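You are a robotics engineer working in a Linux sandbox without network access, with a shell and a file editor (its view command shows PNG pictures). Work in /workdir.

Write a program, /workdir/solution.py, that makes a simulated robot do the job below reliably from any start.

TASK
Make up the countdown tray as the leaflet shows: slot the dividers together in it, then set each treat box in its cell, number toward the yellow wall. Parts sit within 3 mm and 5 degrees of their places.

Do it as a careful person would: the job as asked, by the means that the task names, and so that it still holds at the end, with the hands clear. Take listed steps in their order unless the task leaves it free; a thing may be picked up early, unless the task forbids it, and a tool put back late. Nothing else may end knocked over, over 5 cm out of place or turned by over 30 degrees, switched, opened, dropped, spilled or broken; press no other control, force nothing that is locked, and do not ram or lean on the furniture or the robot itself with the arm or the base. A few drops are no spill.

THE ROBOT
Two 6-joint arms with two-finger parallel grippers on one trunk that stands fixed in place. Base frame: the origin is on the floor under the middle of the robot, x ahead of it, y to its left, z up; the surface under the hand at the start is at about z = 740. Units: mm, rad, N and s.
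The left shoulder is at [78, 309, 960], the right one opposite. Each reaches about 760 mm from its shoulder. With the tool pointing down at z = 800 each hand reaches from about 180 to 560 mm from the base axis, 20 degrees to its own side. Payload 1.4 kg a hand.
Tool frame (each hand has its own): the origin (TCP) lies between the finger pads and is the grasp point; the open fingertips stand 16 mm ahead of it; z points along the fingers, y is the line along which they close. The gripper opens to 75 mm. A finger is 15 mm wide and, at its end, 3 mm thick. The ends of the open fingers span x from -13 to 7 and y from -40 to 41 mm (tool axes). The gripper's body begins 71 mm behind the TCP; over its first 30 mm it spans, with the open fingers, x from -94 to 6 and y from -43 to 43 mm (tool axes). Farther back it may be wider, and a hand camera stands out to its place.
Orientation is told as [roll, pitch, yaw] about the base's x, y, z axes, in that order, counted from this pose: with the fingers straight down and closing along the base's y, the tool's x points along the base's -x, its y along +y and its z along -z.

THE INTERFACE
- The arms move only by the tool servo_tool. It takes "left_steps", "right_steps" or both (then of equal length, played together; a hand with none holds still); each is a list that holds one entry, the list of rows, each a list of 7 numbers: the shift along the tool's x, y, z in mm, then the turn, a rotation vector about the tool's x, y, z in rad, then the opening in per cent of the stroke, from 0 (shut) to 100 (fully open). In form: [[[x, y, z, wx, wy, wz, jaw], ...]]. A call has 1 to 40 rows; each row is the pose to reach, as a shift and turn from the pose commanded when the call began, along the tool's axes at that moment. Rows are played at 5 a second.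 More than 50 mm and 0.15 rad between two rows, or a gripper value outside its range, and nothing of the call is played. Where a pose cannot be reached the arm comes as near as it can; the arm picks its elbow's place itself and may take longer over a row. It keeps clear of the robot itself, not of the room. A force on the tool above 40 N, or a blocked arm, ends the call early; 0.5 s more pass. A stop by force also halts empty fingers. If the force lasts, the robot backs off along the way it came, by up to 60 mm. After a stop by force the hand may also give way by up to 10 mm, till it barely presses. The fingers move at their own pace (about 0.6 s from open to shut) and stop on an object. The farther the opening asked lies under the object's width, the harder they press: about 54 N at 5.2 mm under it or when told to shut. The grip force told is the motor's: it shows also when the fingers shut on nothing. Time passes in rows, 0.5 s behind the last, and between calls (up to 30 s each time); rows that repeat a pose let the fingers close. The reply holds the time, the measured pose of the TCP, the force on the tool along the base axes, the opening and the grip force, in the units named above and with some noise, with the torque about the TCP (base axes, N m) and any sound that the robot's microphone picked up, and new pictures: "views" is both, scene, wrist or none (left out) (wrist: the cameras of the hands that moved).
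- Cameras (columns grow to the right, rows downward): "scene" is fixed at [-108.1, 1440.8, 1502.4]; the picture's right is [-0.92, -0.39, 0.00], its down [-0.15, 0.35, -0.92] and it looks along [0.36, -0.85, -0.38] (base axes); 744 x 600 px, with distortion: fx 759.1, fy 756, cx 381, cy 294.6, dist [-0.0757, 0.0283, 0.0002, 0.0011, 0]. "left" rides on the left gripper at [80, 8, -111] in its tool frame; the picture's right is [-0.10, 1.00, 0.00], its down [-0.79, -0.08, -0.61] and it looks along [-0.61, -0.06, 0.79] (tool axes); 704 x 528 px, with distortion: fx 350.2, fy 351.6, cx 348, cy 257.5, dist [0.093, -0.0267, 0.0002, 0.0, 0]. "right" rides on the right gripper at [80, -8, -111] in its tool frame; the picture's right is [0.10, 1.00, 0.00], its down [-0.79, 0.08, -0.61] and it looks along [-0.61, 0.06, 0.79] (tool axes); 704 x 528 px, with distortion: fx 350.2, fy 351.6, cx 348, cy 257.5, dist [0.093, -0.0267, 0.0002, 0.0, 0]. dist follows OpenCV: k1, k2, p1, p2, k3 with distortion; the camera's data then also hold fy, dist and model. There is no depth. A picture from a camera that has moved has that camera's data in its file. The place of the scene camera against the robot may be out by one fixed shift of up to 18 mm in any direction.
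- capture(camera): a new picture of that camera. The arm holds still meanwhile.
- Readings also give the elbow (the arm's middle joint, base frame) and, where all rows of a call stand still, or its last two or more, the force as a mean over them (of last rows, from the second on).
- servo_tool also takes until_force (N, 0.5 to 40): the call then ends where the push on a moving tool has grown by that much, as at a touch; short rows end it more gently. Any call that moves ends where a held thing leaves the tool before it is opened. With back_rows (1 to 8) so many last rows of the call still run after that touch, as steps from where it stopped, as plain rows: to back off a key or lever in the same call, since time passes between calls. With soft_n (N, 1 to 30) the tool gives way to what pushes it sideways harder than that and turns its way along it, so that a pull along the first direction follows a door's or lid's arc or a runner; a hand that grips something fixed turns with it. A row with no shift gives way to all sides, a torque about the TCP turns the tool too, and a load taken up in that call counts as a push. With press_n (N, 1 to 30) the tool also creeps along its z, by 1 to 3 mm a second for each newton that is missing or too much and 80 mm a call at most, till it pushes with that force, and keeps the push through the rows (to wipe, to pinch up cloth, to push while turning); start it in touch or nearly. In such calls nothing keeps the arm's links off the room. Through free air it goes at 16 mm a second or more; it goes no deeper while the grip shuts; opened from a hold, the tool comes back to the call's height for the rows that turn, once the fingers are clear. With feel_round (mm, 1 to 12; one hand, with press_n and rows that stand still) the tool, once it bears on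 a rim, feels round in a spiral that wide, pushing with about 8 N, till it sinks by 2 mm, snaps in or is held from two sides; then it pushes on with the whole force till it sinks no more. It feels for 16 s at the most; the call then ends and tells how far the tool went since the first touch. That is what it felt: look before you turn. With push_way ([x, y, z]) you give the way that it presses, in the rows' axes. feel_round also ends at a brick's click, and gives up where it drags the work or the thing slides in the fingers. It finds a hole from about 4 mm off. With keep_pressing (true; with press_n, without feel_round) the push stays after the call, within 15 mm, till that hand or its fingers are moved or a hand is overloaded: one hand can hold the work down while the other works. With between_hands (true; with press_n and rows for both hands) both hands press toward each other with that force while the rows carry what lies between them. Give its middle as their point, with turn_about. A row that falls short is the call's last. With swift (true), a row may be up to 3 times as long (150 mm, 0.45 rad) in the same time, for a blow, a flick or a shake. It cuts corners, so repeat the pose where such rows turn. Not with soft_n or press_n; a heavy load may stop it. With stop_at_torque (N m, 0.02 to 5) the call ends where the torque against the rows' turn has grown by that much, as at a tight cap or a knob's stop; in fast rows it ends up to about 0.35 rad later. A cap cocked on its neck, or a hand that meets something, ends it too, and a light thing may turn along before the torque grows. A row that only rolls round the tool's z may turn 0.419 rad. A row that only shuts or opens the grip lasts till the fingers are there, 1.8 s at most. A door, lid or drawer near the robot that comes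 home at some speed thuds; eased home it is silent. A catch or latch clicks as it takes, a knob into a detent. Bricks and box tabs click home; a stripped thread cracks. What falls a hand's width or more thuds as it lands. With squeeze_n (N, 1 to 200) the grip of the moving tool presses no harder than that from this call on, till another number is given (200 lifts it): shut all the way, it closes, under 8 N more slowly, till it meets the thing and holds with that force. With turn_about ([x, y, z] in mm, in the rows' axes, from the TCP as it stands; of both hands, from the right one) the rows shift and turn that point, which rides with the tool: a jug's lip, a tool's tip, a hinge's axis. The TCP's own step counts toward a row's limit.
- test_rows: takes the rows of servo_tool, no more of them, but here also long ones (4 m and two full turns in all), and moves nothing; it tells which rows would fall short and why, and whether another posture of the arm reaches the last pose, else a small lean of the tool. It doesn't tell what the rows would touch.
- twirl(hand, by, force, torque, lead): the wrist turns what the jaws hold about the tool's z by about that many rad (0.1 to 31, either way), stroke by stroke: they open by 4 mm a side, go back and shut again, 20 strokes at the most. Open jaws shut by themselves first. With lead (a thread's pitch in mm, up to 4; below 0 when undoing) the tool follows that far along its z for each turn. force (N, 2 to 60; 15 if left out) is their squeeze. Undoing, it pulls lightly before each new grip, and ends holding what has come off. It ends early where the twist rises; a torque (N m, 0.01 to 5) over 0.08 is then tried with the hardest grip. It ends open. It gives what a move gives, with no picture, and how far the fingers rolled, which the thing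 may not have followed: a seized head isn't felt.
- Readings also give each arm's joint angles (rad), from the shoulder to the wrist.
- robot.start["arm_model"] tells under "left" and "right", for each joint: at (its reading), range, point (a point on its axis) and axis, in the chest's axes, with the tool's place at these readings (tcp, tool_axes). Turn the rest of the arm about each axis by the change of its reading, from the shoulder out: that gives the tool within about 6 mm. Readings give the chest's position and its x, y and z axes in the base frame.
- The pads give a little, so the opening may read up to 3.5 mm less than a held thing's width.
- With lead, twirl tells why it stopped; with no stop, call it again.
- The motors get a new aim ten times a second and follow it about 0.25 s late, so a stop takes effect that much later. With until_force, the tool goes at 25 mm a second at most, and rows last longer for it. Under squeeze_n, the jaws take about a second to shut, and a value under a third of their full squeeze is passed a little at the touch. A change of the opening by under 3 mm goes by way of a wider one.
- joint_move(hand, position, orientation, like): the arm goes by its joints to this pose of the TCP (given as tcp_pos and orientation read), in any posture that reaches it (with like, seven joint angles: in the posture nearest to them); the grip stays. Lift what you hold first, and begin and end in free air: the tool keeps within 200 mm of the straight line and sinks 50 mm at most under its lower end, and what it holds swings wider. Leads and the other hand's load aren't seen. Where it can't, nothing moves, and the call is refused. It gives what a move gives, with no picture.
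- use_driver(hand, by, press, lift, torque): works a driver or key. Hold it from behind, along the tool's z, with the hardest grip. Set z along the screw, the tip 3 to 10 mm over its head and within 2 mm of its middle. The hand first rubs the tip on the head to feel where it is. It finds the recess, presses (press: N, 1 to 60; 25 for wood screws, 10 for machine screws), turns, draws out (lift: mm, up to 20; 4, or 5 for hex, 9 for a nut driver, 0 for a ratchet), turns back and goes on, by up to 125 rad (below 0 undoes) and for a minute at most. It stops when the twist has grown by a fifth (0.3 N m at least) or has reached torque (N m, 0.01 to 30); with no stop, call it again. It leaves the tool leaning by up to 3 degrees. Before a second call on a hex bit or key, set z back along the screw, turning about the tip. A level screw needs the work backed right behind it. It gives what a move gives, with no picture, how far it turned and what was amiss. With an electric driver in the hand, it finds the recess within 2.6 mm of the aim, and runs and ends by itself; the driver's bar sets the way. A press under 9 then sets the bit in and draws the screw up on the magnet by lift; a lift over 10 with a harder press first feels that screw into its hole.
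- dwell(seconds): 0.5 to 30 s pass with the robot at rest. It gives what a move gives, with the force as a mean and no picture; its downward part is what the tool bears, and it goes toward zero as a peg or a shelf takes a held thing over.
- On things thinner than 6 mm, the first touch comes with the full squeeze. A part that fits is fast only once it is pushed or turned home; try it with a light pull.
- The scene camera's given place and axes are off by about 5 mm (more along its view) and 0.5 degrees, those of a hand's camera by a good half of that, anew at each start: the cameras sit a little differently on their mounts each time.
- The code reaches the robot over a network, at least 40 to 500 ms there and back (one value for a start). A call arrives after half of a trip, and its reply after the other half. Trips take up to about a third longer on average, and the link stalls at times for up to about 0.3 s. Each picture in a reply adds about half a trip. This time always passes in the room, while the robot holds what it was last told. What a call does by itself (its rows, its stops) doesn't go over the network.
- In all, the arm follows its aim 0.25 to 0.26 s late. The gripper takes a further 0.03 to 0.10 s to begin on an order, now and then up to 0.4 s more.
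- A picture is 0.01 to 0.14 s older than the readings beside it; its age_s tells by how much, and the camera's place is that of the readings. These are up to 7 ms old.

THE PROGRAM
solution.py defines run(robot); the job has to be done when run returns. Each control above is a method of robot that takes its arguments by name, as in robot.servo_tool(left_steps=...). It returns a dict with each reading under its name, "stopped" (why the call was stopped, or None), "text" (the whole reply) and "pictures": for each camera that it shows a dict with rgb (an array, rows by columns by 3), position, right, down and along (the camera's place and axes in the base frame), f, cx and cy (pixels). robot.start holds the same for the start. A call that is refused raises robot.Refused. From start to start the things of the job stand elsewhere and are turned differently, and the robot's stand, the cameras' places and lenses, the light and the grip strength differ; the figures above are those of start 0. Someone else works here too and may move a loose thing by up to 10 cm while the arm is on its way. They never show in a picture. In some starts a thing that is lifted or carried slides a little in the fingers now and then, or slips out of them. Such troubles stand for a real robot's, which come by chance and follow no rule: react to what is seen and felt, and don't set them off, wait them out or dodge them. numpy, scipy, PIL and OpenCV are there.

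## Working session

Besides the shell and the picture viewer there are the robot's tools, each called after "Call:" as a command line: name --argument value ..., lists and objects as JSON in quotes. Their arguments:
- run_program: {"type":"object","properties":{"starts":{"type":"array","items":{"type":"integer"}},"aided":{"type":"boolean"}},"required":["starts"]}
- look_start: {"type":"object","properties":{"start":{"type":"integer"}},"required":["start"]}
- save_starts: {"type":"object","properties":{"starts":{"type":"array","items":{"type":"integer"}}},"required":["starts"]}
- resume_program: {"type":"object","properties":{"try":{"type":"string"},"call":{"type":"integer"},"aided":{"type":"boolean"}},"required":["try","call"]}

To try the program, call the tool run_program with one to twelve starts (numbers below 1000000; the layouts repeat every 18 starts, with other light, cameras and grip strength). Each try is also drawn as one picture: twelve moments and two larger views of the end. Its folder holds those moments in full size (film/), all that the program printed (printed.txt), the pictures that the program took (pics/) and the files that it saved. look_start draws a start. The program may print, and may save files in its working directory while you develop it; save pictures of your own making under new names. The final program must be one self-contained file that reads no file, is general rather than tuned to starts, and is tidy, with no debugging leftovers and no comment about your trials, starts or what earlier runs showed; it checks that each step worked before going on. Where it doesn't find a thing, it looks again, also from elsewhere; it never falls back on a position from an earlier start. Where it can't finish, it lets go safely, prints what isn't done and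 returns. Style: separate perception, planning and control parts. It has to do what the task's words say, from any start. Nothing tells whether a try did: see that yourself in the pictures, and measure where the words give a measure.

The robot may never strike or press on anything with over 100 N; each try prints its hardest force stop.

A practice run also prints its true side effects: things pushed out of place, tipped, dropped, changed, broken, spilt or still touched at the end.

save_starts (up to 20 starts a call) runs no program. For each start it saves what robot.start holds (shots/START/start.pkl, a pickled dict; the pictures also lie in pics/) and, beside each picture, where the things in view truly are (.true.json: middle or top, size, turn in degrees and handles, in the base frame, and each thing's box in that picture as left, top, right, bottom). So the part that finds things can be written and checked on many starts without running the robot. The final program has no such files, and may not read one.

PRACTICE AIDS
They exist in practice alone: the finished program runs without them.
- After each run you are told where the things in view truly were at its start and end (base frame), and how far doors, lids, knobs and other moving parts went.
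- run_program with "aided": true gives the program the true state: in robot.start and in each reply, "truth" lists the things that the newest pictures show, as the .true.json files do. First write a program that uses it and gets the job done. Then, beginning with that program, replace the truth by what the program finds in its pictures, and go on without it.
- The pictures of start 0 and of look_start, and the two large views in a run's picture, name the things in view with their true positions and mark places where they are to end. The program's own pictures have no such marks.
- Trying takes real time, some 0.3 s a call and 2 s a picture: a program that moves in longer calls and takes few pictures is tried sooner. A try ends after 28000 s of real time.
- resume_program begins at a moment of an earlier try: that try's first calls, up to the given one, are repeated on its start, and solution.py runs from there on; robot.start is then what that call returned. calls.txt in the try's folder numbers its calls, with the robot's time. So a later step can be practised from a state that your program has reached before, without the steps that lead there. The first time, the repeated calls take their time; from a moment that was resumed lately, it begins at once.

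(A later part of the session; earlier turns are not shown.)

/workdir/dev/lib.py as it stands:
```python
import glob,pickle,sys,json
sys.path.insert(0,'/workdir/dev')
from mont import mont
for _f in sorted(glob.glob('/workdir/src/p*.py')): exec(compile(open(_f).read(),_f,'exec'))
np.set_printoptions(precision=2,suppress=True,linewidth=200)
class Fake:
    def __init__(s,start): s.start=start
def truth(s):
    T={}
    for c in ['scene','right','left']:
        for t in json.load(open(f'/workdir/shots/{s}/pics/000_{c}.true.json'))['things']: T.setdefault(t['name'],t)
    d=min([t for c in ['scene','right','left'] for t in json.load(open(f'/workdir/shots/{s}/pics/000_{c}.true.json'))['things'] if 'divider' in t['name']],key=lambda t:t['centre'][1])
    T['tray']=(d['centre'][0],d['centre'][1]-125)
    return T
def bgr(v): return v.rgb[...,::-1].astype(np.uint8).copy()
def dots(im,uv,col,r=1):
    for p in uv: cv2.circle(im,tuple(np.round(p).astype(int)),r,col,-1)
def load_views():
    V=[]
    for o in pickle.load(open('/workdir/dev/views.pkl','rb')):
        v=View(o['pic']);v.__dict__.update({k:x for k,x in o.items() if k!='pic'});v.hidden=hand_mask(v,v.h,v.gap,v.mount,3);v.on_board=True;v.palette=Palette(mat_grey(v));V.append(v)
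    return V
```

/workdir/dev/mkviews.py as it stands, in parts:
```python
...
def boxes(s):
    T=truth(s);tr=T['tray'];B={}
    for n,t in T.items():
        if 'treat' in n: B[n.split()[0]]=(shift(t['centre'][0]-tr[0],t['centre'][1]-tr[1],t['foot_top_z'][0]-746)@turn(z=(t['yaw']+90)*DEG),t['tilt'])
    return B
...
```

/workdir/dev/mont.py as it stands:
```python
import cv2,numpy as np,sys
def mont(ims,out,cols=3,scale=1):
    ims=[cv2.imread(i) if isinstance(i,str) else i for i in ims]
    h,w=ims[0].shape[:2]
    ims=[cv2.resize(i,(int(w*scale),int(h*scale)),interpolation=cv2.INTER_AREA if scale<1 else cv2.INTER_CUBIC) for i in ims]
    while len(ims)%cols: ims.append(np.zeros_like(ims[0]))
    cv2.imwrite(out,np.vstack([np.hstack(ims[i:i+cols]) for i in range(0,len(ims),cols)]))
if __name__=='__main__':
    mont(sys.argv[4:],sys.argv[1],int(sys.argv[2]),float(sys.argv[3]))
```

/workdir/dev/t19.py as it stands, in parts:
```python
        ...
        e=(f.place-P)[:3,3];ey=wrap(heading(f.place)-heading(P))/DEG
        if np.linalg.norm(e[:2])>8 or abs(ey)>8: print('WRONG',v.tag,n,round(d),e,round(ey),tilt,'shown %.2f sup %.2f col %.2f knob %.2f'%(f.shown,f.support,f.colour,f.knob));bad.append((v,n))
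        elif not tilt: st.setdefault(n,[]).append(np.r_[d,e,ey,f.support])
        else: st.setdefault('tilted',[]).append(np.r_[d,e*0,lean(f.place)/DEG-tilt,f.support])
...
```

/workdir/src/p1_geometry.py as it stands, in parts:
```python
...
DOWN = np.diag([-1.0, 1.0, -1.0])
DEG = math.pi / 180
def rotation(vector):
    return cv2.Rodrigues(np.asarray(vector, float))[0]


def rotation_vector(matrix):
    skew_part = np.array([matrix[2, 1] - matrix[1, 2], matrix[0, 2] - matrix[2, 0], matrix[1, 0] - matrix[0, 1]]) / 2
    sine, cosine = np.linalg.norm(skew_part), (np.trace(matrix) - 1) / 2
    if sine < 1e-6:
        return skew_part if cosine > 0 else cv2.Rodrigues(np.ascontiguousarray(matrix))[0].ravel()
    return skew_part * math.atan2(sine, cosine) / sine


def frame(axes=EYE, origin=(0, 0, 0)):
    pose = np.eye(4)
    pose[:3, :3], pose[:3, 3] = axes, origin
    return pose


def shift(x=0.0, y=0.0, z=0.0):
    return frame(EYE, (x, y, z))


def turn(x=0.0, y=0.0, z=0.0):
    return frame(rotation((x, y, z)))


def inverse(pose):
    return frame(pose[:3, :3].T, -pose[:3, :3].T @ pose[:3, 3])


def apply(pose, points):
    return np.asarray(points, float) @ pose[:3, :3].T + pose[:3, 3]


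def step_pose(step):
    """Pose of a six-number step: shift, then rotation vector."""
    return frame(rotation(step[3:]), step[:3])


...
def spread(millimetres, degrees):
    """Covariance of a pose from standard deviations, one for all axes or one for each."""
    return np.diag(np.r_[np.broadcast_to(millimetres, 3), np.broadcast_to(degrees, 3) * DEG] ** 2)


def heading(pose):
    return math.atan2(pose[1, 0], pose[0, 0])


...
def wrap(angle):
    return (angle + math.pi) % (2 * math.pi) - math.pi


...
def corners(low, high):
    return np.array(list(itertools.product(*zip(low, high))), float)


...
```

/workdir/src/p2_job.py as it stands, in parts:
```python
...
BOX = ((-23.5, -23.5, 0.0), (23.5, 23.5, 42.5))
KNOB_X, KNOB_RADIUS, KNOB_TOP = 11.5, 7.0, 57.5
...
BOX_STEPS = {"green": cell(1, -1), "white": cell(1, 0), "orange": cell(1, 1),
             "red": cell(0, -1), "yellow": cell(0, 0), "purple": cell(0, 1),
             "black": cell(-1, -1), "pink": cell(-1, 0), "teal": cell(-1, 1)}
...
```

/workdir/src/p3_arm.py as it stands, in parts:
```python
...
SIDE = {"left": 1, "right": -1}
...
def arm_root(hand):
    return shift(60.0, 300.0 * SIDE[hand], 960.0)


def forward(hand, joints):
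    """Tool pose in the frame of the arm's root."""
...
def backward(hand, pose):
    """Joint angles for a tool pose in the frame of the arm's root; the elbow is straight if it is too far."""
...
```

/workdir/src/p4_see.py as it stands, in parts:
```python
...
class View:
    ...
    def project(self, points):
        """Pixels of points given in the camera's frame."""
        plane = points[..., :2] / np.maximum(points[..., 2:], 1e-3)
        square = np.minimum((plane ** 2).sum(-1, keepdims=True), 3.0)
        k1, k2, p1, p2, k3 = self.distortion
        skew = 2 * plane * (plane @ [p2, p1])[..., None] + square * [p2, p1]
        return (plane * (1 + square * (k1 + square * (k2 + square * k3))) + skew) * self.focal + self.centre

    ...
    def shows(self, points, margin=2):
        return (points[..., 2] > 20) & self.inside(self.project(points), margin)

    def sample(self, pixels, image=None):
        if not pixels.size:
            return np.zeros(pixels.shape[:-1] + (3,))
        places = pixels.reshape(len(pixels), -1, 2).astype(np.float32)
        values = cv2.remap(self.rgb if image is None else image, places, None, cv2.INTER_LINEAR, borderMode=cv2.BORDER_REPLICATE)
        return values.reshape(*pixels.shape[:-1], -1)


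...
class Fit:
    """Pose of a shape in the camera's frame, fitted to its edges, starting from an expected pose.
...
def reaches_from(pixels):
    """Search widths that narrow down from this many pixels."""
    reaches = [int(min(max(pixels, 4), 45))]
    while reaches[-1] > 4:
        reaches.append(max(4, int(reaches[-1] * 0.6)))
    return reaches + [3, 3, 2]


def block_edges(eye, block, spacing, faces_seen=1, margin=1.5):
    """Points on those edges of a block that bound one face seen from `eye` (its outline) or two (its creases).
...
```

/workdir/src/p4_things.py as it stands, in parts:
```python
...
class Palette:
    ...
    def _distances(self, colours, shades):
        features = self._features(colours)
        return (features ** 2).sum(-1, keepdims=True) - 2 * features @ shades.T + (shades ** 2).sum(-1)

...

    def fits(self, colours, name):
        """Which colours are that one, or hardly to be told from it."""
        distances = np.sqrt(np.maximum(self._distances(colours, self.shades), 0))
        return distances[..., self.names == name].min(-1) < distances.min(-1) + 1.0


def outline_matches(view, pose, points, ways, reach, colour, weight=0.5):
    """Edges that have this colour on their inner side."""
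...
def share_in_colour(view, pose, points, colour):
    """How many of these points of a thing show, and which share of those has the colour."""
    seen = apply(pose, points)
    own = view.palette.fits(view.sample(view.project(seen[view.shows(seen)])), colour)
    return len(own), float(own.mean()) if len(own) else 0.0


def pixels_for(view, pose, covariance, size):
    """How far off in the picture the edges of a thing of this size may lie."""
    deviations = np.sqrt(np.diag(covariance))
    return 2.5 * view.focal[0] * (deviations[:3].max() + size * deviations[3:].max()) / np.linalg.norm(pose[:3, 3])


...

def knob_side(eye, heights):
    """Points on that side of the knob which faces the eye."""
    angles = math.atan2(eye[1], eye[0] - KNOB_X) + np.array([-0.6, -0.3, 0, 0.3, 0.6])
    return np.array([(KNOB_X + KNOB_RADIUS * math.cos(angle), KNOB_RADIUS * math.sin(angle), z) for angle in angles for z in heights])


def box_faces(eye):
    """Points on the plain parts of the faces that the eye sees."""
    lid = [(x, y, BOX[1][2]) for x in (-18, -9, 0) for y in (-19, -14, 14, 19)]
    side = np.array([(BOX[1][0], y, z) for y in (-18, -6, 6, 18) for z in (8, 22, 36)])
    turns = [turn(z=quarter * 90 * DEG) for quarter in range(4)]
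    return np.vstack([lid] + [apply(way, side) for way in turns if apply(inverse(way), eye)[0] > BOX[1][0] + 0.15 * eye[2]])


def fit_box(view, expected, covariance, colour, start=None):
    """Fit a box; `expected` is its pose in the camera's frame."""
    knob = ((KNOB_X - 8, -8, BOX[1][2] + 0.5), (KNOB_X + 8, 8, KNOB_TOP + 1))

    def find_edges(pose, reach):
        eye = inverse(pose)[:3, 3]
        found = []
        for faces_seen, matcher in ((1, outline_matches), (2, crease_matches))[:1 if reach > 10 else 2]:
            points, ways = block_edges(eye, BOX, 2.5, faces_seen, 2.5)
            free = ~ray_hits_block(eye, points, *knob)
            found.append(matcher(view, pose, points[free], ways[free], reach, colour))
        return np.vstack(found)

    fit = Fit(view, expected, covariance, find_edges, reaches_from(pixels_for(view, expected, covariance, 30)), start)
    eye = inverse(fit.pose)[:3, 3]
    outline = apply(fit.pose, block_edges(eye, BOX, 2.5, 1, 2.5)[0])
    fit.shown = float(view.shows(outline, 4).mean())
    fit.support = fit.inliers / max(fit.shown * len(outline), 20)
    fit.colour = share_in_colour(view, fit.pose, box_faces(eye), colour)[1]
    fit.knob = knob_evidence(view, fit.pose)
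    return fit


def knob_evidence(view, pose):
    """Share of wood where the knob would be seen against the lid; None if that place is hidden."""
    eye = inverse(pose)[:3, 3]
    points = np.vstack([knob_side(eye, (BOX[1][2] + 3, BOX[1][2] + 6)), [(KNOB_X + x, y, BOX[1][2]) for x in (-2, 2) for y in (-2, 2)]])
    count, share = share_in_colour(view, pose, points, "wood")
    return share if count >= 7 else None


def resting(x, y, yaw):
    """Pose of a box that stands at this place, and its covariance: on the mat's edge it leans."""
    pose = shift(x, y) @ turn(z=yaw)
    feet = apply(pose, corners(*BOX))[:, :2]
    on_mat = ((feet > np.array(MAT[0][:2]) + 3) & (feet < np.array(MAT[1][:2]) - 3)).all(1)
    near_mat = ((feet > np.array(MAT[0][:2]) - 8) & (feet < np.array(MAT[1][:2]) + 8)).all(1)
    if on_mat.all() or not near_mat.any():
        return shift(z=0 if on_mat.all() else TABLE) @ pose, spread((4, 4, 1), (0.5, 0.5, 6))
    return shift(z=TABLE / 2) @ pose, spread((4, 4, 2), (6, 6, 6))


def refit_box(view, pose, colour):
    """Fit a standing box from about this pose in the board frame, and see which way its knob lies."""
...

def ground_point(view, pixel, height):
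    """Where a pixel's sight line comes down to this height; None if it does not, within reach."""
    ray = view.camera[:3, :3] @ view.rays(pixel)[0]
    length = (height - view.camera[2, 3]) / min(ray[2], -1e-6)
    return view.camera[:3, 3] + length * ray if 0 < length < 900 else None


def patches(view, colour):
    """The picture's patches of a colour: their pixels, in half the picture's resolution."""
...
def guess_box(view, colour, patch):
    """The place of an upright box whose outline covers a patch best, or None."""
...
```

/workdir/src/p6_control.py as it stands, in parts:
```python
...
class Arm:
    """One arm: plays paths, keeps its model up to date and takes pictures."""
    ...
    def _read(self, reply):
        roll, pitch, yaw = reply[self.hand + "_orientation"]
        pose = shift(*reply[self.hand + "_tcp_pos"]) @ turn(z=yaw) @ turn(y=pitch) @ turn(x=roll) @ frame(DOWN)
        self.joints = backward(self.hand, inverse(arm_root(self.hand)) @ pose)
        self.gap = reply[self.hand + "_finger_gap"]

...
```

```bash
cd /workdir; cat > dev/t22.py <<'E'
exec(open('/workdir/dev/lib.py').read())
def track(path):
    L=pickle.load(open(path+'/log.pkl','rb'));arms={h:Arm(Fake(L[0][2]),h) for h in SIDE};cmd={};out=[]
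    for i,(n,k,r) in enumerate(L):
        if n=='joint_move':
            h=k['hand'];ro,pi,ya=k['orientation'];cmd[h]=inverse(arm_root(h))@shift(*k['position'])@turn(z=ya)@turn(y=pi)@turn(x=ro)@frame(DOWN);arms[h]._read(r)
        if n=='servo_tool':
            for h in SIDE:
                if h+'_steps' not in k: continue
                rows=k[h+'_steps'][0];Q=np.array([backward(h,cmd[h]@step_pose(np.array(x[:6]))) for x in rows]);c0=backward(h,cmd[h]);cmd[h]=cmd[h]@step_pose(np.array(rows[-1][:6]));b=arms[h].joints;arms[h]._read(r)
                out.append(dict(i=i,h=h,Q=Q,c0=c0,q0=b,q=arms[h].joints,t=r['t'],r=r))
    return out
if __name__=='__main__':
  for p in sys.argv[1:]:
    O=track(p)
    for h in SIDE:
        S=[o for o in O if o['h']==h and 10<=len(o['Q'])<=11 and abs(o['Q'][-9,1]-o['Q'][-1,1]-.016)<1e-4]
        if not S: continue
        E=np.array([o['q']-o['Q'][-1] for o in S])*1e3;E0=np.array([o['q0']-o['Q'][-1] for o in S])*1e3
        print(p,h,len(S),'mean',E.mean(0),'sd',E.std(0),'corr with before',[round(np.corrcoef(E[:,j],E0[:,j])[0,1],2) for j in range(6)])
        for o,e in list(zip(S,E))[:14]: print('  ',o['i'],e,o['Q'][-1])
        for o in O:
            if o['h']==h and len(o['Q'])==1: print('   hold',o['i'],(o['q0']-o['Q'][-1])*1e3,(o['q']-o['Q'][-1])*1e3)
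E
python dev/t22.py runs/007*
```

```text
runs/007_start19 right 45 mean [ 0.07  0.82  1.08  1.05  1.45 -0.08] sd [1.1  2.1  3.33 3.53 1.74 1.65] corr with before [np.float64(0.01), np.float64(0.0), np.float64(-0.22), np.float64(-0.3), np.float64(0.37), np.float64(-0.18)]
   27 [1.86 0.01 1.64 0.55 1.83 1.28] [ 0.28  0.89  1.17  1.04  1.29 -1.29]
   28 [ 0.03  1.85 -0.52  2.14  0.14 -1.65] [ 0.28  0.89  1.17  1.04  1.29 -1.29]
   34 [-1.28 -0.73  3.16 -1.04 -0.69 -2.9 ] [ 0.28  0.88  1.17  1.04  1.29 -1.28]
   40 [ 0.95 -1.69  4.04 -2.79  3.91 -0.3 ] [ 0.28  0.88  1.18  1.04  1.29 -1.28]
   47 [-0.07 -2.3   6.51 -3.66  1.04 -1.  ] [ 0.27  0.88  1.18  1.04  1.29 -1.28]
   52 [ 1.21  4.77 -1.89  0.79  0.98  0.72] [ 0.27  0.88  1.18  1.04  1.29 -1.28]
   57 [ 0.93 -1.99  5.72 -2.75  2.84  0.89] [ 0.28  0.88  1.18  1.04  1.29 -1.28]
   63 [ 2.1   3.    2.23 -1.84  3.66  0.41] [ 0.27  0.88  1.17  1.04  1.29 -1.28]
   69 [ 0.47 -3.66  4.68 -0.71  3.72 -0.16] [ 0.27  0.88  1.18  1.04  1.29 -1.28]
   70 [ 2.16 -1.23  3.17 -1.45  1.73  0.04] [ 0.27  0.88  1.18  1.04  1.29 -1.28]
   71 [ 0.4  -0.14  3.96  0.58  1.97 -0.38] [ 0.27  0.88  1.18  1.04  1.29 -1.28]
   72 [ 0.08 -2.4   8.9  -3.74  0.45  1.21] [ 0.27  0.88  1.18  1.04  1.29 -1.28]
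   78 [ 0.77  0.03  8.85 -5.64  4.47  0.14] [ 0.27  0.88  1.18  1.04  1.29 -1.28]
   79 [ 1.81 -0.57  1.41  2.55  5.7  -0.18] [ 0.27  0.88  1.18  1.04  1.29 -1.28]
   hold 22 [-1.56 -2.26 -1.37  5.5   0.15 -1.34] [-0.34 -2.11 -1.68  5.6   0.06 -2.11]
   hold 90 [ 0.65 -4.73 -5.14 11.29  4.36  1.28] [-0.34 -0.78 -6.96  8.58  1.47 -0.67]
   hold 96 [-0.15  2.6  -6.42  1.2   1.07 -0.6 ] [-0.6  -0.06  2.23 -2.47  0.69  0.39]
   hold 144 [ 1.05 -3.19 -3.65  9.33  3.92  2.91] [ 0.19 -4.17  1.05 -0.08  3.54  2.19]
   hold 150 [-1.5   3.76  3.84 -5.35  1.42 -0.21] [-1.47  1.51  2.96  0.59  1.92  0.17]
   hold 177 [ 0.43 -5.53 -0.26  7.2   2.3  -1.36] [ 0.71 -5.77  0.18  7.01  2.36 -1.08]
   hold 183 [-1.03 -6.75  6.2  -2.74  1.72 -1.57] [-0.38 -5.19  3.48 -1.34  1.98 -0.92]
   hold 213 [-0.07 -4.29 -3.61 11.22  3.65 -0.99] [ 0.1  -5.3   2.93  2.5   3.94  0.11]
runs/007_start36 left 55 mean [-0.79  1.34 -1.42  3.15 -0.07 -0.62] sd [1.25 2.33 6.13 4.49 1.5  1.64] corr with before [np.float64(0.11), np.float64(0.04), np.float64(0.06), np.float64(0.1), np.float64(0.01), np.float64(0.05)]
   27 [0.64 0.87 0.2  5.55 1.63 1.86] [ 0.33  1.09  0.85  0.93  0.92 -1.15]
   28 [ 0.74  0.39 -0.    1.12  0.78 -1.01] [ 0.33  1.09  0.85  0.93  0.92 -1.15]
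   35 [-1.77 -0.09  6.65 -1.68  0.27 -1.02] [ 0.33  1.09  0.85  0.93  0.92 -1.15]
   36 [ 0.39  0.64  0.51  0.91  1.53 -1.18] [ 0.33  1.09  0.84  0.93  0.92 -1.15]
   37 [ 0.3  -0.77  4.63  0.49  1.01  3.39] [ 0.33  1.09  0.85  0.93  0.92 -1.15]
   38 [-0.32 -1.25  6.44 -0.5   1.18  3.08] [ 0.33  1.09  0.85  0.93  0.92 -1.15]
   42 [-2.43  3.65 -7.31  6.96  1.25  0.26] [ 0.35  1.13  0.75  0.99  0.98 -1.14]
   44 [ 1.18  0.67 10.6  -6.49  2.09 -0.67] [ 0.33  1.11  0.81  0.95  0.92 -1.16]
   45 [ 0.64 -0.21 -4.08  5.31  1.94  1.76] [ 0.33  1.11  0.81  0.95  0.92 -1.16]
   46 [-0.8  -2.04  8.72 -3.84  2.16 -2.47] [ 0.33  1.11  0.82  0.95  0.92 -1.16]
   47 [-1.74  1.24 -0.37  1.33 -2.83 -3.08] [ 0.33  1.11  0.81  0.95  0.92 -1.16]
   54 [ 0.87  2.19 -4.57  2.54  0.33 -0.83] [ 0.33  1.11  0.81  0.95  0.92 -1.16]
   55 [ -0.78   0.34 -11.64  10.69   0.3    0.31] [ 0.33  1.11  0.81  0.95  0.92 -1.16]
   56 [  0.18   7.11 -14.75  12.6   -0.8   -1.99] [ 0.33  1.11  0.82  0.95  0.92 -1.16]
   hold 22 [ 2.48 -1.81 -1.81  2.6  -0.23 -0.14] [ 0.73 -2.27 -0.99  0.59  1.42 -0.26]
   hold 60 [-1.69 -2.34 -7.23  7.31 -4.58 -1.64] [-1.12 -1.08 -7.32  7.23 -1.7  -1.81]
   hold 66 [ 1.33 -3.45  6.18 -7.03  1.85  0.97] [ 1.16 -3.06  5.46 -6.49  3.79  0.81]
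   hold 115 [-2.69 -5.47 -1.61  6.7   1.49 -3.85] [-0.89 -4.5  -2.18  5.    2.22 -1.82]
   hold 121 [ 0.2  -2.37  1.52 -1.74  0.84 -2.29] [ 0.64 -2.06  1.42 -2.13 -0.27 -0.03]
   hold 148 [ 0.15 -5.21 -2.69  4.1  -0.39 -4.74] [-0.9  -6.96  1.92  1.4  -0.08 -3.83]
   hold 154 [-0.6  -0.72  3.87 -2.87 -1.44  3.35] [-2.33 -2.05  5.96 -3.65  0.55 -0.24]
   hold 214 [ -0.79   1.87 -10.53  11.76  -1.34  -1.7 ] [ -0.96   2.64 -12.83  13.28  -1.39  -1.86]
```

```bash
cd /workdir; cat > dev/t23.py <<'E'
exec(open('/workdir/dev/t22.py').read().split("if __name__")[0])
for p in sys.argv[1:]:
    O=track(p)
    for h in SIDE:
        S=[o for o in O if o['h']==h and 10<=len(o['Q'])<=11 and abs(o['Q'][-9,1]-o['Q'][-1,1]-.016)<1e-4]
        if not S: continue
        E=[]
        for o in S:
            a,b=forward(h,o['Q'][-1]),forward(h,o['q']);R=rotation((0,0,SIDE[h]*o['q'][0]))
            E.append(np.r_[R@(b-a)[:3,3],R@rotation_vector(b[:3,:3]@a[:3,:3].T)*1e3])
        E=np.array(E);print(p,h,'rad,tan,z,rot mean',E.mean(0),'sd',E.std(0));print(np.corrcoef(E.T))
        J=np.array([np.delete(o['r'][h+'_joint angles'],2)-o['q'] for o in S])*1e3;print('joint reading - IK',J.mean(0),J.std(0))
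        J=np.array([np.delete(o['r'][h+'_joint angles'],2)-o['Q'][-1] for o in S])*1e3;print('joint reading - cmd',J.mean(0),J.std(0));print(np.corrcoef(J.T))
        print(E[:16])
E
python dev/t23.py runs/007*
```

```text
runs/007_start19 right rad,tan,z,rot mean [-0.69 -0.21 -0.68 -1.41  2.89 -0.04] sd [0.46 0.42 0.63 1.7  2.09 1.56]
[[ 1.   -0.06  0.3  -0.32 -0.5   0.02]
 [-0.06  1.    0.05  0.08  0.04  0.24]
 [ 0.3   0.05  1.   -0.1  -0.36  0.16]
 [-0.32  0.08 -0.1   1.    0.44 -0.18]
 [-0.5   0.04 -0.36  0.44  1.   -0.03]
 [ 0.02  0.24  0.16 -0.18 -0.03  1.  ]]
joint reading - IK [ 0.11 -0.12  0.01  0.01  0.32  0.34] [0.71 0.85 1.42 1.27 0.9  0.85]
joint reading - cmd [0.18 0.7  1.09 1.07 1.77 0.26] [1.34 1.92 3.23 3.46 1.98 1.63]
[[ 1.   -0.21  0.17 -0.28  0.55  0.37]
 [-0.21  1.   -0.64  0.38 -0.24 -0.13]
 [ 0.17 -0.64  1.   -0.8   0.32  0.22]
 [-0.28  0.38 -0.8   1.   -0.56 -0.3 ]
 [ 0.55 -0.24  0.32 -0.56  1.    0.27]
 [ 0.37 -0.13  0.22 -0.3   0.27  1.  ]]
[[-0.71  0.57 -0.41 -1.78  2.56  0.56]
 [-0.56 -0.03 -0.7  -0.2   3.01  1.6 ]
 [-0.48 -0.51 -0.45  0.57  0.59  1.54]
 [-0.31 -0.23 -0.25 -3.92 -0.53  1.07]
 [-0.74 -0.23 -0.57 -1.08  0.27  0.84]
 [-0.32  0.4  -1.67 -0.95  3.87  0.47]
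 [-0.86 -0.04 -0.52 -2.81  1.23 -0.05]
 [-0.68  0.36 -1.91 -3.64  3.51  1.55]
 [-0.75 -0.42  0.47 -3.72  0.27  0.47]
 [-0.46  0.71 -0.23 -1.72  0.51  2.05]
 [-1.33 -0.16 -0.9  -1.99  4.29  0.68]
 [-1.54 -0.02 -1.09 -0.4   3.1  -1.1 ]
 [-1.36 -0.41 -2.19 -4.46  3.28  0.45]
 [-0.98 -0.14 -0.11 -5.7   3.35  1.73]
 [-0.16  0.09  0.42 -1.57  3.24  0.25]
 [-0.14 -0.85  0.03 -1.18  1.74  1.06]]
runs/007_start36 left rad,tan,z,rot mean [-0.54  0.43 -0.41  0.15  3.15  0.17] sd [0.67 0.62 1.16 1.3  2.33 1.76]
[[ 1.    0.05  0.73 -0.2  -0.73 -0.02]
 [ 0.05  1.   -0.07  0.03  0.12  0.52]
 [ 0.73 -0.07  1.   -0.22 -0.59  0.02]
 [-0.2   0.03 -0.22  1.   -0.01  0.11]
 [-0.73  0.12 -0.59 -0.01  1.    0.19]
 [-0.02  0.52  0.02  0.11  0.19  1.  ]]
joint reading - IK [ 0.02 -0.25  0.54 -0.28  0.05 -0.03] [0.68 1.25 2.43 1.98 1.03 1.03]
joint reading - cmd [-0.77  1.1  -0.88  2.87 -0.02 -0.65] [1.34 1.88 5.27 4.15 1.48 1.61]
[[ 1.   -0.33  0.3  -0.32  0.23  0.4 ]
 [-0.33  1.   -0.57  0.5  -0.29 -0.07]
 [ 0.3  -0.57  1.   -0.91  0.27  0.02]
 [-0.32  0.5  -0.91  1.   -0.2   0.02]
 [ 0.23 -0.29  0.27 -0.2   1.    0.32]
 [ 0.4  -0.07  0.02  0.02  0.32  1.  ]]
[[-1.52 -0.12 -0.87  1.17  7.74  1.22]
 [-0.3  -0.27 -0.31  0.96  0.89 -1.31]
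 [-1.16  1.03 -1.85  0.48  4.25  1.06]
 [-0.37  0.04 -0.63  1.72  1.34 -0.88]
 [-1.35 -0.05 -1.05  0.25  6.41  2.57]
 [-1.47  0.32 -1.29  0.47  6.56  3.  ]
 [-0.14  1.54 -0.16  1.16  3.44  2.96]
 [-1.35 -0.31 -3.33  2.15  4.37 -1.15]
 [-0.22 -0.07  0.95  1.5   2.09  1.22]
 [-0.88  0.81 -1.46  2.6   1.33 -0.52]
 [-0.18  0.56 -0.42 -2.08  0.32 -1.36]
 [ 0.27 -0.42  0.05  0.49 -0.35 -1.42]
 [ 0.52  0.47  2.76  0.23 -0.42  1.09]
 [-0.03 -0.2   0.07 -0.37  3.75 -1.91]
 [-1.37  0.99  0.18 -1.54  5.61  0.5 ]
 [-1.7  -1.53 -0.84 -0.41  7.52 -3.71]]
```

```bash
cd /workdir; cat > dev/t24.py <<'E'
exec(open('/workdir/dev/lib.py').read())
V=load_views();rows=[]
for v in V:
    for n,(P,tilt) in v.boxes.items():
        if tilt: continue
        T=inverse(v.camera)@P;d=np.linalg.norm(T[:3,3])
        if not v.shows(apply(T,corners(*BOX))).all() or d>600: continue
        eye=inverse(T)[:3,3];pts,ways=block_edges(eye,BOX,2.5,1,2.5)
        m=outline_matches(v,T,pts,ways,4,n)
        if len(m)<.6*len(pts): continue
        e=((m[:,5:7]-v.project(apply(T,m[:,:3])))*m[:,3:5]).sum(1)
        top=m[:,2]>42;bot=m[:,2]<.1;ver=~top&~bot
        # width from the two upright edges
        rows.append((n,d,*[np.median(e[k]) if k.sum()>3 else np.nan for k in (top,bot)],np.mean(e[ver]) if ver.sum()>5 else np.nan,math.degrees(math.atan2(eye[2],np.hypot(*eye[:2])))))
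for n in BOX_STEPS:
    for lo,hi in ((0,300),(300,420),(420,600)):
        a=np.array([r[1:] for r in rows if r[0]==n and lo<r[1]<=hi])
        if len(a): print(n,len(a),'d,top,bottom,upright,elev',np.nanmean(a,0),np.nanstd(a,0)[1:4])
E
python dev/t24.py 2>/dev/null
```

```text
green 14 d,top,bottom,upright,elev [387.15   0.48   0.88   0.8   41.32] [0.24 0.17 0.26]
green 20 d,top,bottom,upright,elev [497.06   0.27   0.84   0.51  39.74] [0.15 0.41 0.14]
white 1 d,top,bottom,upright,elev [386.12   0.2    0.78   1.12  60.17] [0. 0. 0.]
white 2 d,top,bottom,upright,elev [507.75   0.13   1.14   1.06  55.54] [0.06 0.02 0.05]
orange 1 d,top,bottom,upright,elev [419.59   0.15   0.97   0.33  51.23] [0. 0. 0.]
orange 12 d,top,bottom,upright,elev [544.32   0.38   0.68   0.54  29.7 ] [0.42 0.38 0.2 ]
red 3 d,top,bottom,upright,elev [401.81   0.61   1.16   0.79  44.38] [0.33 0.29 0.22]
red 7 d,top,bottom,upright,elev [504.25   0.56   0.9    0.55  38.21] [0.28 0.15 0.11]
yellow 2 d,top,bottom,upright,elev [450.01   0.08   1.11   0.59  46.44] [0.18 0.24 0.03]
purple 2 d,top,bottom,upright,elev [391.64   0.12   0.85   0.51  67.62] [0.04 0.02 0.03]
purple 3 d,top,bottom,upright,elev [536.39   0.51   0.86   0.55  40.05] [0.14 0.08 0.06]
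black 6 d,top,bottom,upright,elev [362.14   0.83   1.41   1.09  52.18] [0.65 0.25 0.33]
black 9 d,top,bottom,upright,elev [503.56   0.4    1.03   0.59  43.39] [0.24 0.14 0.19]
pink 1 d,top,bottom,upright,elev [299.65   0.95   1.77   1.29  54.64] [0. 0. 0.]
pink 9 d,top,bottom,upright,elev [375.42   0.77  -0.3    0.6   19.86] [0.27 0.33 0.09]
pink 5 d,top,bottom,upright,elev [541.2    0.11   1.     0.47  32.79] [0.18 0.88 0.18]
teal 6 d,top,bottom,upright,elev [274.33   0.45   1.38   0.84  55.21] [0.42 0.22 0.21]
teal 14 d,top,bottom,upright,elev [354.48   0.53   1.2    0.73  48.19] [0.36 0.25 0.18]
teal 11 d,top,bottom,upright,elev [489.8    0.32   0.89   0.68  44.37] [0.21 0.16 0.26]
```

```bash
cd /workdir; python - <<'E'
p='/workdir/src/p4_things.py';s=open(p).read()
a=s.index("def knob_side");b=s.index("def box_faces")
s=s[:a]+'''BOX_SEEN = ((-23.0, -23.0, 1.4), (23.0, 23.0, 42.3))               # the box without its bevelled foot
LID = np.array([(x, y, BOX_SEEN[1][2]) for x in np.linspace(-20, 20, 17) for y in np.linspace(-20, 20, 17)])
QUARTERS = [turn(z=quarter * 90 * DEG) for quarter in range(4)]


def behind_knob(eye, points, margin):
    """Which points of a box the knob, grown by a margin, hides from the eye."""
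    rays = eye - points
    to_top = (KNOB_TOP + margin - points[:, 2]) / np.maximum(rays[:, 2], 1e-3)
    to_axis = (KNOB_X, 0) - points[:, :2]
    nearest = np.clip((to_axis * rays[:, :2]).sum(1) / np.maximum((rays[:, :2] ** 2).sum(1), 1e-3), 0, to_top)
    return np.linalg.norm(to_axis - nearest[:, None] * rays[:, :2], axis=1) < KNOB_RADIUS + margin


'''+s[b:]
s=s.replace('''    turns = [turn(z=quarter * 90 * DEG) for quarter in range(4)]
    return np.vstack([lid] + [apply(way, side) for way in turns if apply(inverse(way), eye)[0] > BOX[1][0] + 0.15 * eye[2]])''','''    return np.vstack([lid] + [apply(way, side) for way in QUARTERS if apply(inverse(way), eye)[0] > BOX[1][0] + 0.15 * eye[2]])''')
a=s.index("def fit_box");b=s.index("def resting")
s=s[:a]+'''def fit_box(view, expected, covariance, colour, start=None):
    """Fit a box; `expected` is its pose in the camera's frame."""
    def find_edges(pose, reach):
        eye = inverse(pose)[:3, 3]
        found = []
        for faces_seen, matcher in ((1, outline_matches), (2, crease_matches))[:1 if reach > 10 else 2]:
            points, ways = block_edges(eye, BOX_SEEN, 2.5, faces_seen, 2.5)
            free = (points[:, 2] < BOX_SEEN[1][2]) | ~behind_knob(eye, points, 1)
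            found.append(matcher(view, pose, points[free], ways[free], reach, colour))
        return np.vstack(found)

    fit = Fit(view, expected, covariance, find_edges, reaches_from(pixels_for(view, expected, covariance, 30)), start)
    eye = inverse(fit.pose)[:3, 3]
    outline = apply(fit.pose, block_edges(eye, BOX_SEEN, 2.5, 1, 2.5)[0])
    fit.shown = float(view.shows(outline, 4).mean())
    fit.support = fit.inliers / max(fit.shown * len(outline), 20)
    fit.colour = share_in_colour(view, fit.pose, box_faces(eye), colour)[1]
    return fit


def find_knob(view, pose, colour):
    """Which quarter turn of a fitted box explains its lid best, by what lead, and how wooden the knob then looks."""
    lid = LID[view.shows(apply(pose, LID))]
    if len(lid) < 0.3 * len(LID):
        return QUARTERS[0], 0.0, 0.0
    colours = view.sample(view.project(apply(pose, lid)))
    own, wood = (view.palette.distance(colours, name) for name in (colour, "wood"))
    woodenness = np.clip((own - wood) / np.maximum(own + wood, 1), -0.6, 0.6) / 0.6
    scores, knobs = [], []
    for way in QUARTERS:
        eye, points = apply(inverse(pose @ way), np.zeros(3)), apply(inverse(way), lid)
        knob, number = behind_knob(eye, points, -1), (points[:, 0] < 1) & (np.abs(points[:, 1]) < 8)
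        stray = ~behind_knob(eye, points, 2) & ~number
        scores.append((woodenness + 1)[knob].sum() * 2 - 2 * knob.sum() * 0.7 - (woodenness + 1)[stray].sum() + 0 * knob.sum())
        scores[-1] += (woodenness + 1).mean() * 0
        knobs.append(woodenness[knob].mean() if knob.sum() >= 5 else 0.0)
    second, best = np.argsort(scores)[2:]
    return QUARTERS[best], (scores[best] - scores[second]) / 30, knobs[best]


'''+s[b:]
s=s.replace('''        scores.append((woodenness + 1)[knob].sum() * 2 - 2 * knob.sum() * 0.7 - (woodenness + 1)[stray].sum() + 0 * knob.sum())
        scores[-1] += (woodenness + 1).mean() * 0
''','''        scores.append(woodenness[knob].sum() - np.maximum(woodenness[stray] + 0.5, 0).sum())
''')
a=s.index("    turns = [turn(z=quarter * 90 * DEG) for quarter in range(4)]\n    evidence");b=s.index("def ground_point")
s=s[:a]+'''    way, fit.knob_lead, fit.knob = find_knob(view, fit.pose, colour)
    fit.pose, fit.place = fit.pose @ way, pose @ way
    return fit


def box_fit_is_good(fit):
    return fit.shown > 0.45 and fit.support > 0.6 and fit.colour > 0.7 and fit.knob > 0.2


'''+s[b:]
s=s.replace('''    def fits(self, colours, name):''','''    def distance(self, colours, name):
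        return np.sqrt(np.maximum(self._distances(colours, self.shades[self.names == name]).min(-1), 0))

    def fits(self, colours, name):''').replace("spread((4, 4, 1), (0.5, 0.5, 6))","spread((4, 4, 0.4), (0.4, 0.4, 6))")
open(p,'w').write(s)
E
sed -i "s/'shown %.2f sup %.2f col %.2f knob %.2f'%(f.shown,f.support,f.colour,f.knob)/'shown %.2f sup %.2f col %.2f knob %.2f lead %.2f'%(f.shown,f.support,f.colour,f.knob,f.knob_lead)/; s/np.r_\[d,e,ey,f.support\]/np.r_[d,e,ey,f.support,f.knob,f.knob_lead]/" dev/t19.py; python dev/t19.py 2
```

```text
MISS 003/6 pink 393 0
MISS 003/14 white 296 8
MISS 003/22 yellow 446 0
WRONG 004/9 orange 726 [ 6.46 -1.67 -2.91] 15 0 shown 0.61 sup 0.68 col 0.76 knob 0.68 lead 1.50
WRONG 004/17 green 440 [-0.75  0.12  0.02] 180 0 shown 0.82 sup 0.93 col 1.00 knob 0.28 lead 0.19
MISS 004/17 white 593 7
MISS 004/26 green 485 0
MISS 004/26 pink 505 0
MISS 004/30 teal 356 0
WRONG 004/34 teal 333 [ 4.13 -5.77 -0.01] 20 0 shown 0.62 sup 0.63 col 0.87 knob 0.95 lead 0.40
MISS 004/175 green 418 0
WRONG 004/179 green 399 [ 1.71 -0.16 -1.84] 179 0 shown 0.80 sup 1.03 col 0.83 knob 0.41 lead 0.03
MISS 004/183 white 632 7
MISS 004/187 yellow 450 9
WRONG 004/191 green 472 [ 7.41 -0.7  -3.21] -178 0 shown 1.00 sup 0.87 col 0.75 knob 0.50 lead 0.82
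WRONG 004/195 yellow 484 [0.89 1.29 2.82] 99 9 shown 0.63 sup 0.72 col 1.00 knob 0.92 lead 1.01
MISS 004/199 green 473 0
MISS 004/207 white 632 7
MISS 005/3 white 506 0
WRONG 005/3 red 848 [ 0.39  0.62 -0.05] 179 0 shown 0.64 sup 1.25 col 1.00 knob 0.42 lead 0.63
MISS 005/3 yellow 456 9
WRONG 005/3 purple 997 [ 3.04 -5.53 -3.25] -9 0 shown 1.00 sup 0.91 col 0.75 knob 0.63 lead 1.86
MISS 005/7 pink 552 9
MISS 006/16 white 228 8
WRONG 006/16 orange 673 [ 1.47 -1.79 -0.92] -180 0 shown 0.98 sup 1.16 col 0.89 knob 0.21 lead 0.56
WRONG 006/16 red 760 [-0.5   2.14  0.02] -178 0 shown 0.51 sup 0.96 col 1.00 knob 0.54 lead 1.13
WRONG 006/53 pink 379 [11.82 -5.58 -3.53] 1 0 shown 1.00 sup 0.89 col 0.94 knob 0.73 lead 1.63
MISS 006/59 pink 355 0
MISS 006/63 orange 567 0
WRONG 006/72 orange 555 [  6.4  -31.2   -5.09] 176 0 shown 1.00 sup 0.72 col 0.72 knob 0.45 lead 0.86
MISS 006/77 orange 566 0
MISS 006/111 pink 375 0
teal 23 [391.4   -0.31   0.55   0.07  -0.43   1.11   0.92   1.85] [121.06   0.41   0.64   0.08   0.69   0.16   0.1    0.91]
pink 9 [442.2    0.87   0.28  -1.22   0.45   1.02   0.63   1.94] [139.43   1.74   1.83   1.12   1.3    0.17   0.19   0.8 ]
green 16 [456.04  -0.26   0.29  -0.04  -0.04   1.15   0.76   1.15] [100.     0.64   0.59   0.36   0.7    0.11   0.15   0.71]
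red 11 [485.5   -0.17   0.6   -0.01  -0.11   1.17   0.94   2.79] [121.04   0.24   0.49   0.05   0.55   0.16   0.07   0.92]
purple 6 [570.44   1.32  -0.75  -1.27   0.46   1.16   0.89   1.74] [185.81   1.58   2.06   1.35   0.36   0.15   0.08   0.78]
black 14 [427.98   0.44   0.29  -0.41   0.07   1.16   0.84   1.88] [81.94  1.    0.37  0.82  0.43  0.09  0.18  0.91]
tilted 9 [358.97   0.     0.     0.    -0.01   1.21] [132.24   0.     0.     0.     0.88   0.18]
orange 9 [543.32   0.8   -0.29  -0.78   0.15   1.12   0.87   2.08] [62.49  0.92  1.11  0.83  0.38  0.15  0.08  1.34]
yellow 2 [374.23  -0.41  -0.05   0.05   0.14   1.08   0.77   1.41] [80.27  0.33  0.17  0.    0.15  0.01  0.13  0.8 ]
22.9111750125885
```

View /workdir/pics/a.png

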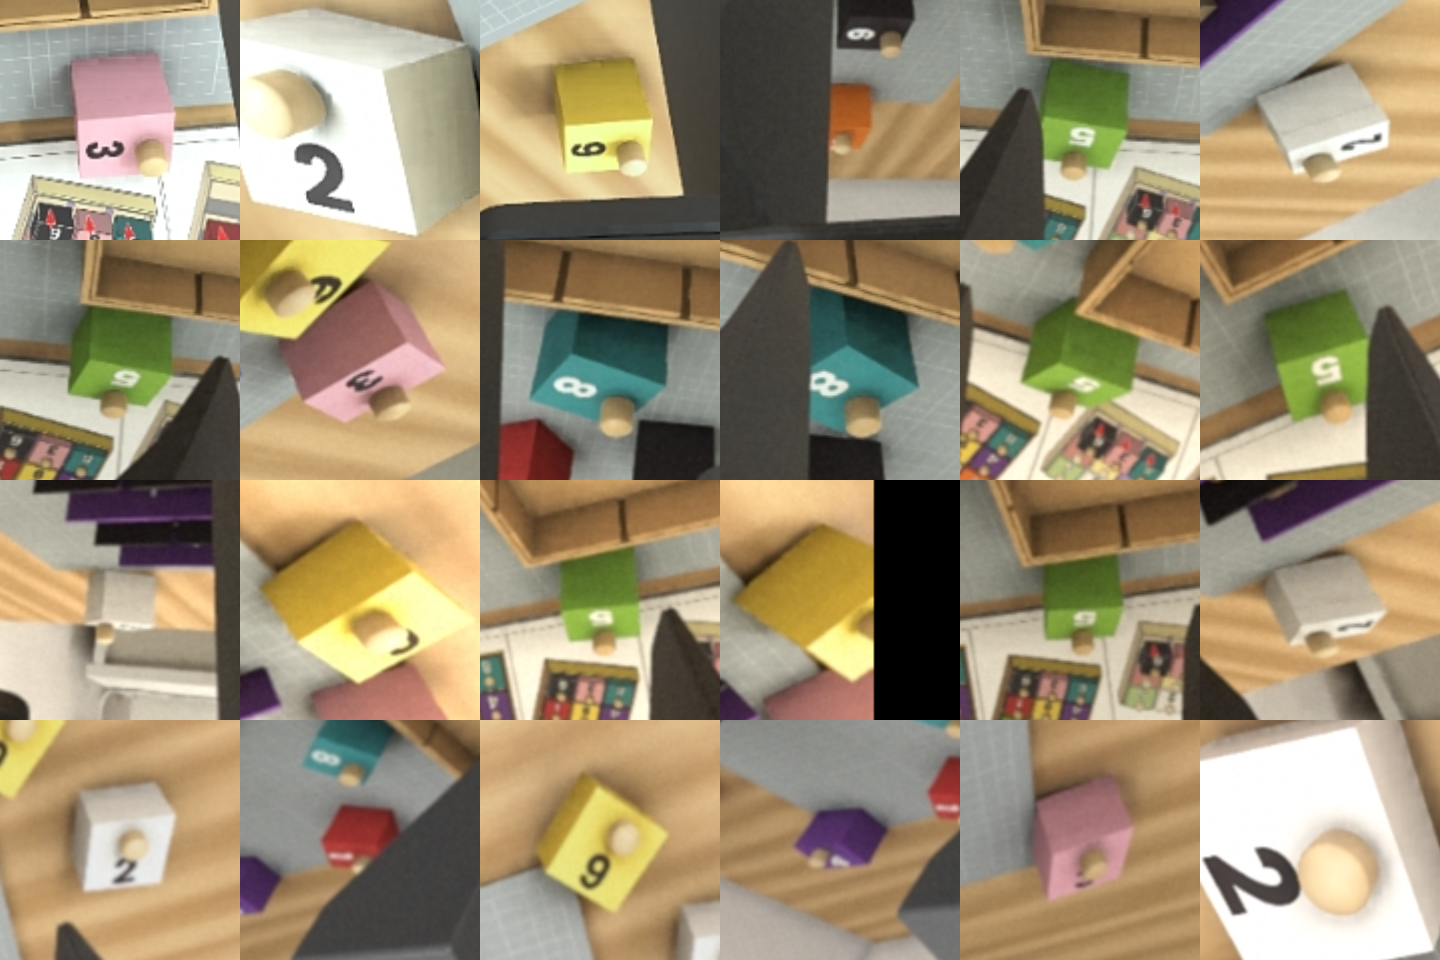

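```bash
cd /workdir; cat > dev/t25.py <<'E'
exec(open('/workdir/dev/lib.py').read())
V={v.tag:v for v in load_views()};ims=[]
COL=dict(black=(0,0,0),purple=(160,0,120),green=(0,200,0),orange=(0,128,255),pink=(200,150,255),red=(0,0,220),teal=(150,150,0),white=(255,255,255),yellow=(0,255,255),wood=(60,110,150),grey=(128,128,128))
for a in sys.argv[1:]:
    tag,n=a.split(':');v=V[tag];P=v.boxes[n][0];print(a)
    for p in patches(v,n):
        g=guess_box(v,n,p);c=ground_point(v,2*p.mean(0),20)
        if c is None or np.linalg.norm((c-P[:3,3])[:2])>70: continue
        if g is None: print('   patch',len(p),'no guess');continue
        f=refit_box(v,g,n);print('   patch',len(p),'guess',(g-P)[:2,3],round(wrap(4*(heading(g)-heading(P)))/4/DEG),'fit',(f.place-P)[:3,3],round(wrap(heading(f.place)-heading(P))/DEG),'shown %.2f sup %.2f col %.2f knob %.2f lead %.2f'%(f.shown,f.support,f.colour,f.knob,f.knob_lead))
    f=refit_box(v,P,n);print('   from truth',(f.place-P)[:3,3],round(wrap(heading(f.place)-heading(P))/DEG),'shown %.2f sup %.2f col %.2f knob %.2f lead %.2f'%(f.shown,f.support,f.colour,f.knob,f.knob_lead))
    lab=np.zeros(v.labels.shape+(3,),np.uint8)
    for k,c in COL.items(): lab[v.labels==k]=c
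    c=v.project(apply(inverse(v.camera)@P,(0,0,25)));M=np.array([[1.5,0,120-1.5*c[0]],[0,1.5,120-1.5*c[1]]])
    ims+=[cv2.warpAffine(x,M,(240,240)) for x in (bgr(v),cv2.resize(lab,None,fx=2,fy=2,interpolation=0))]
mont(ims,'pics/a.png',6,1)
E
python dev/t25.py 003/6:pink 003/14:white 003/22:yellow 004/17:white 004/187:yellow 005/3:white 005/3:yellow 005/7:pink 006/16:white 004/30:teal 004/26:green 004/207:white
```

```text
003/6:pink
   patch 1818 no guess
   from truth [-2.69  0.91 -2.08] 2 shown 1.00 sup 0.97 col 1.00 knob 0.64 lead 3.83
003/14:white
   patch 2702 guess [ 0.98 -0.  ] 4 fit [ 4.49 -0.7   4.76] 0 shown 1.00 sup 1.43 col 1.00 knob 0.14 lead 1.53
   from truth [ 4.49 -0.7   4.76] 0 shown 1.00 sup 1.43 col 1.00 knob 0.14 lead 1.53
003/22:yellow
   patch 345 guess [-1.06 -3.8 ] 9 fit [-2.33 -0.56 -0.06] 4 shown 1.00 sup 0.62 col 0.67 knob 0.48 lead 0.08
   patch 48 no guess
   from truth [-2.28 -0.48 -0.05] 4 shown 1.00 sup 0.63 col 0.58 knob 0.49 lead 0.10
004/17:white
   patch 461 guess [1.91 2.74] 4 fit [1.28 0.47 2.43] 3 shown 1.00 sup 0.91 col 0.92 knob 0.19 lead 2.39
   from truth [0.57 0.02 2.55] 3 shown 1.00 sup 0.99 col 0.96 knob 0.15 lead 2.31
004/187:yellow
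   patch 542 no guess
   from truth [4.35 2.37 2.83] -90 shown 1.00 sup 0.53 col 0.50 knob 0.91 lead 0.09
005/3:white
   patch 547 guess [1.29 0.84] 3 fit [0.29 0.47 0.  ] 1 shown 1.00 sup 1.02 col 0.92 knob -0.15 lead 0.81
   from truth [ 0.25  0.41 -0.  ] 1 shown 1.00 sup 1.05 col 1.00 knob -0.14 lead 0.81
005/3:yellow
   patch 125 no guess
   patch 102 no guess
   patch 75 no guess
   from truth [ 3.58 -2.11  0.03] 3 shown 1.00 sup 0.46 col 0.78 knob 0.40 lead 0.19
005/7:pink
   patch 546 guess [-2.72 -0.41] 16 fit [-0.76  3.96  3.68] -68 shown 1.00 sup 0.55 col 0.92 knob 0.19 lead 1.48
   from truth [ 0.66 -3.84  3.73] 0 shown 1.00 sup 1.05 col 1.00 knob 0.67 lead 2.28
006/16:white
   patch 3203 guess [-0.9  -0.32] 4 fit [ 4.02 -0.39  4.84] 0 shown 1.00 sup 1.39 col 1.00 knob 0.19 lead 1.11
   patch 69 no guess
   from truth [ 4.02 -0.39  4.84] 0 shown 1.00 sup 1.38 col 1.00 knob 0.19 lead 1.11
004/30:teal
   patch 622 guess [-0.01 -4.94] 0 fit [0.09 1.21 0.09] 0 shown 1.00 sup 0.95 col 0.61 knob 0.85 lead 2.80
   from truth [0.08 1.16 0.1 ] 0 shown 1.00 sup 0.98 col 0.83 knob 0.86 lead 2.81
004/26:green
   patch 475 guess [8.15 3.33] 21 fit [ 7.09  6.7  -2.79] 27 shown 1.00 sup 0.43 col 0.94 knob 0.52 lead 0.39
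   from truth [-0.94  0.12  0.05] 180 shown 1.00 sup 1.16 col 1.00 knob 0.17 lead 0.05
004/207:white
   patch 399 guess [-4.11 -6.71] 24 fit [-4.58 -7.75  3.37] 33 shown 1.00 sup 0.51 col 1.00 knob -0.35 lead 1.02
   from truth [ 0.57 -1.6   3.63] 1 shown 1.00 sup 1.24 col 1.00 knob 0.11 lead 1.40
```

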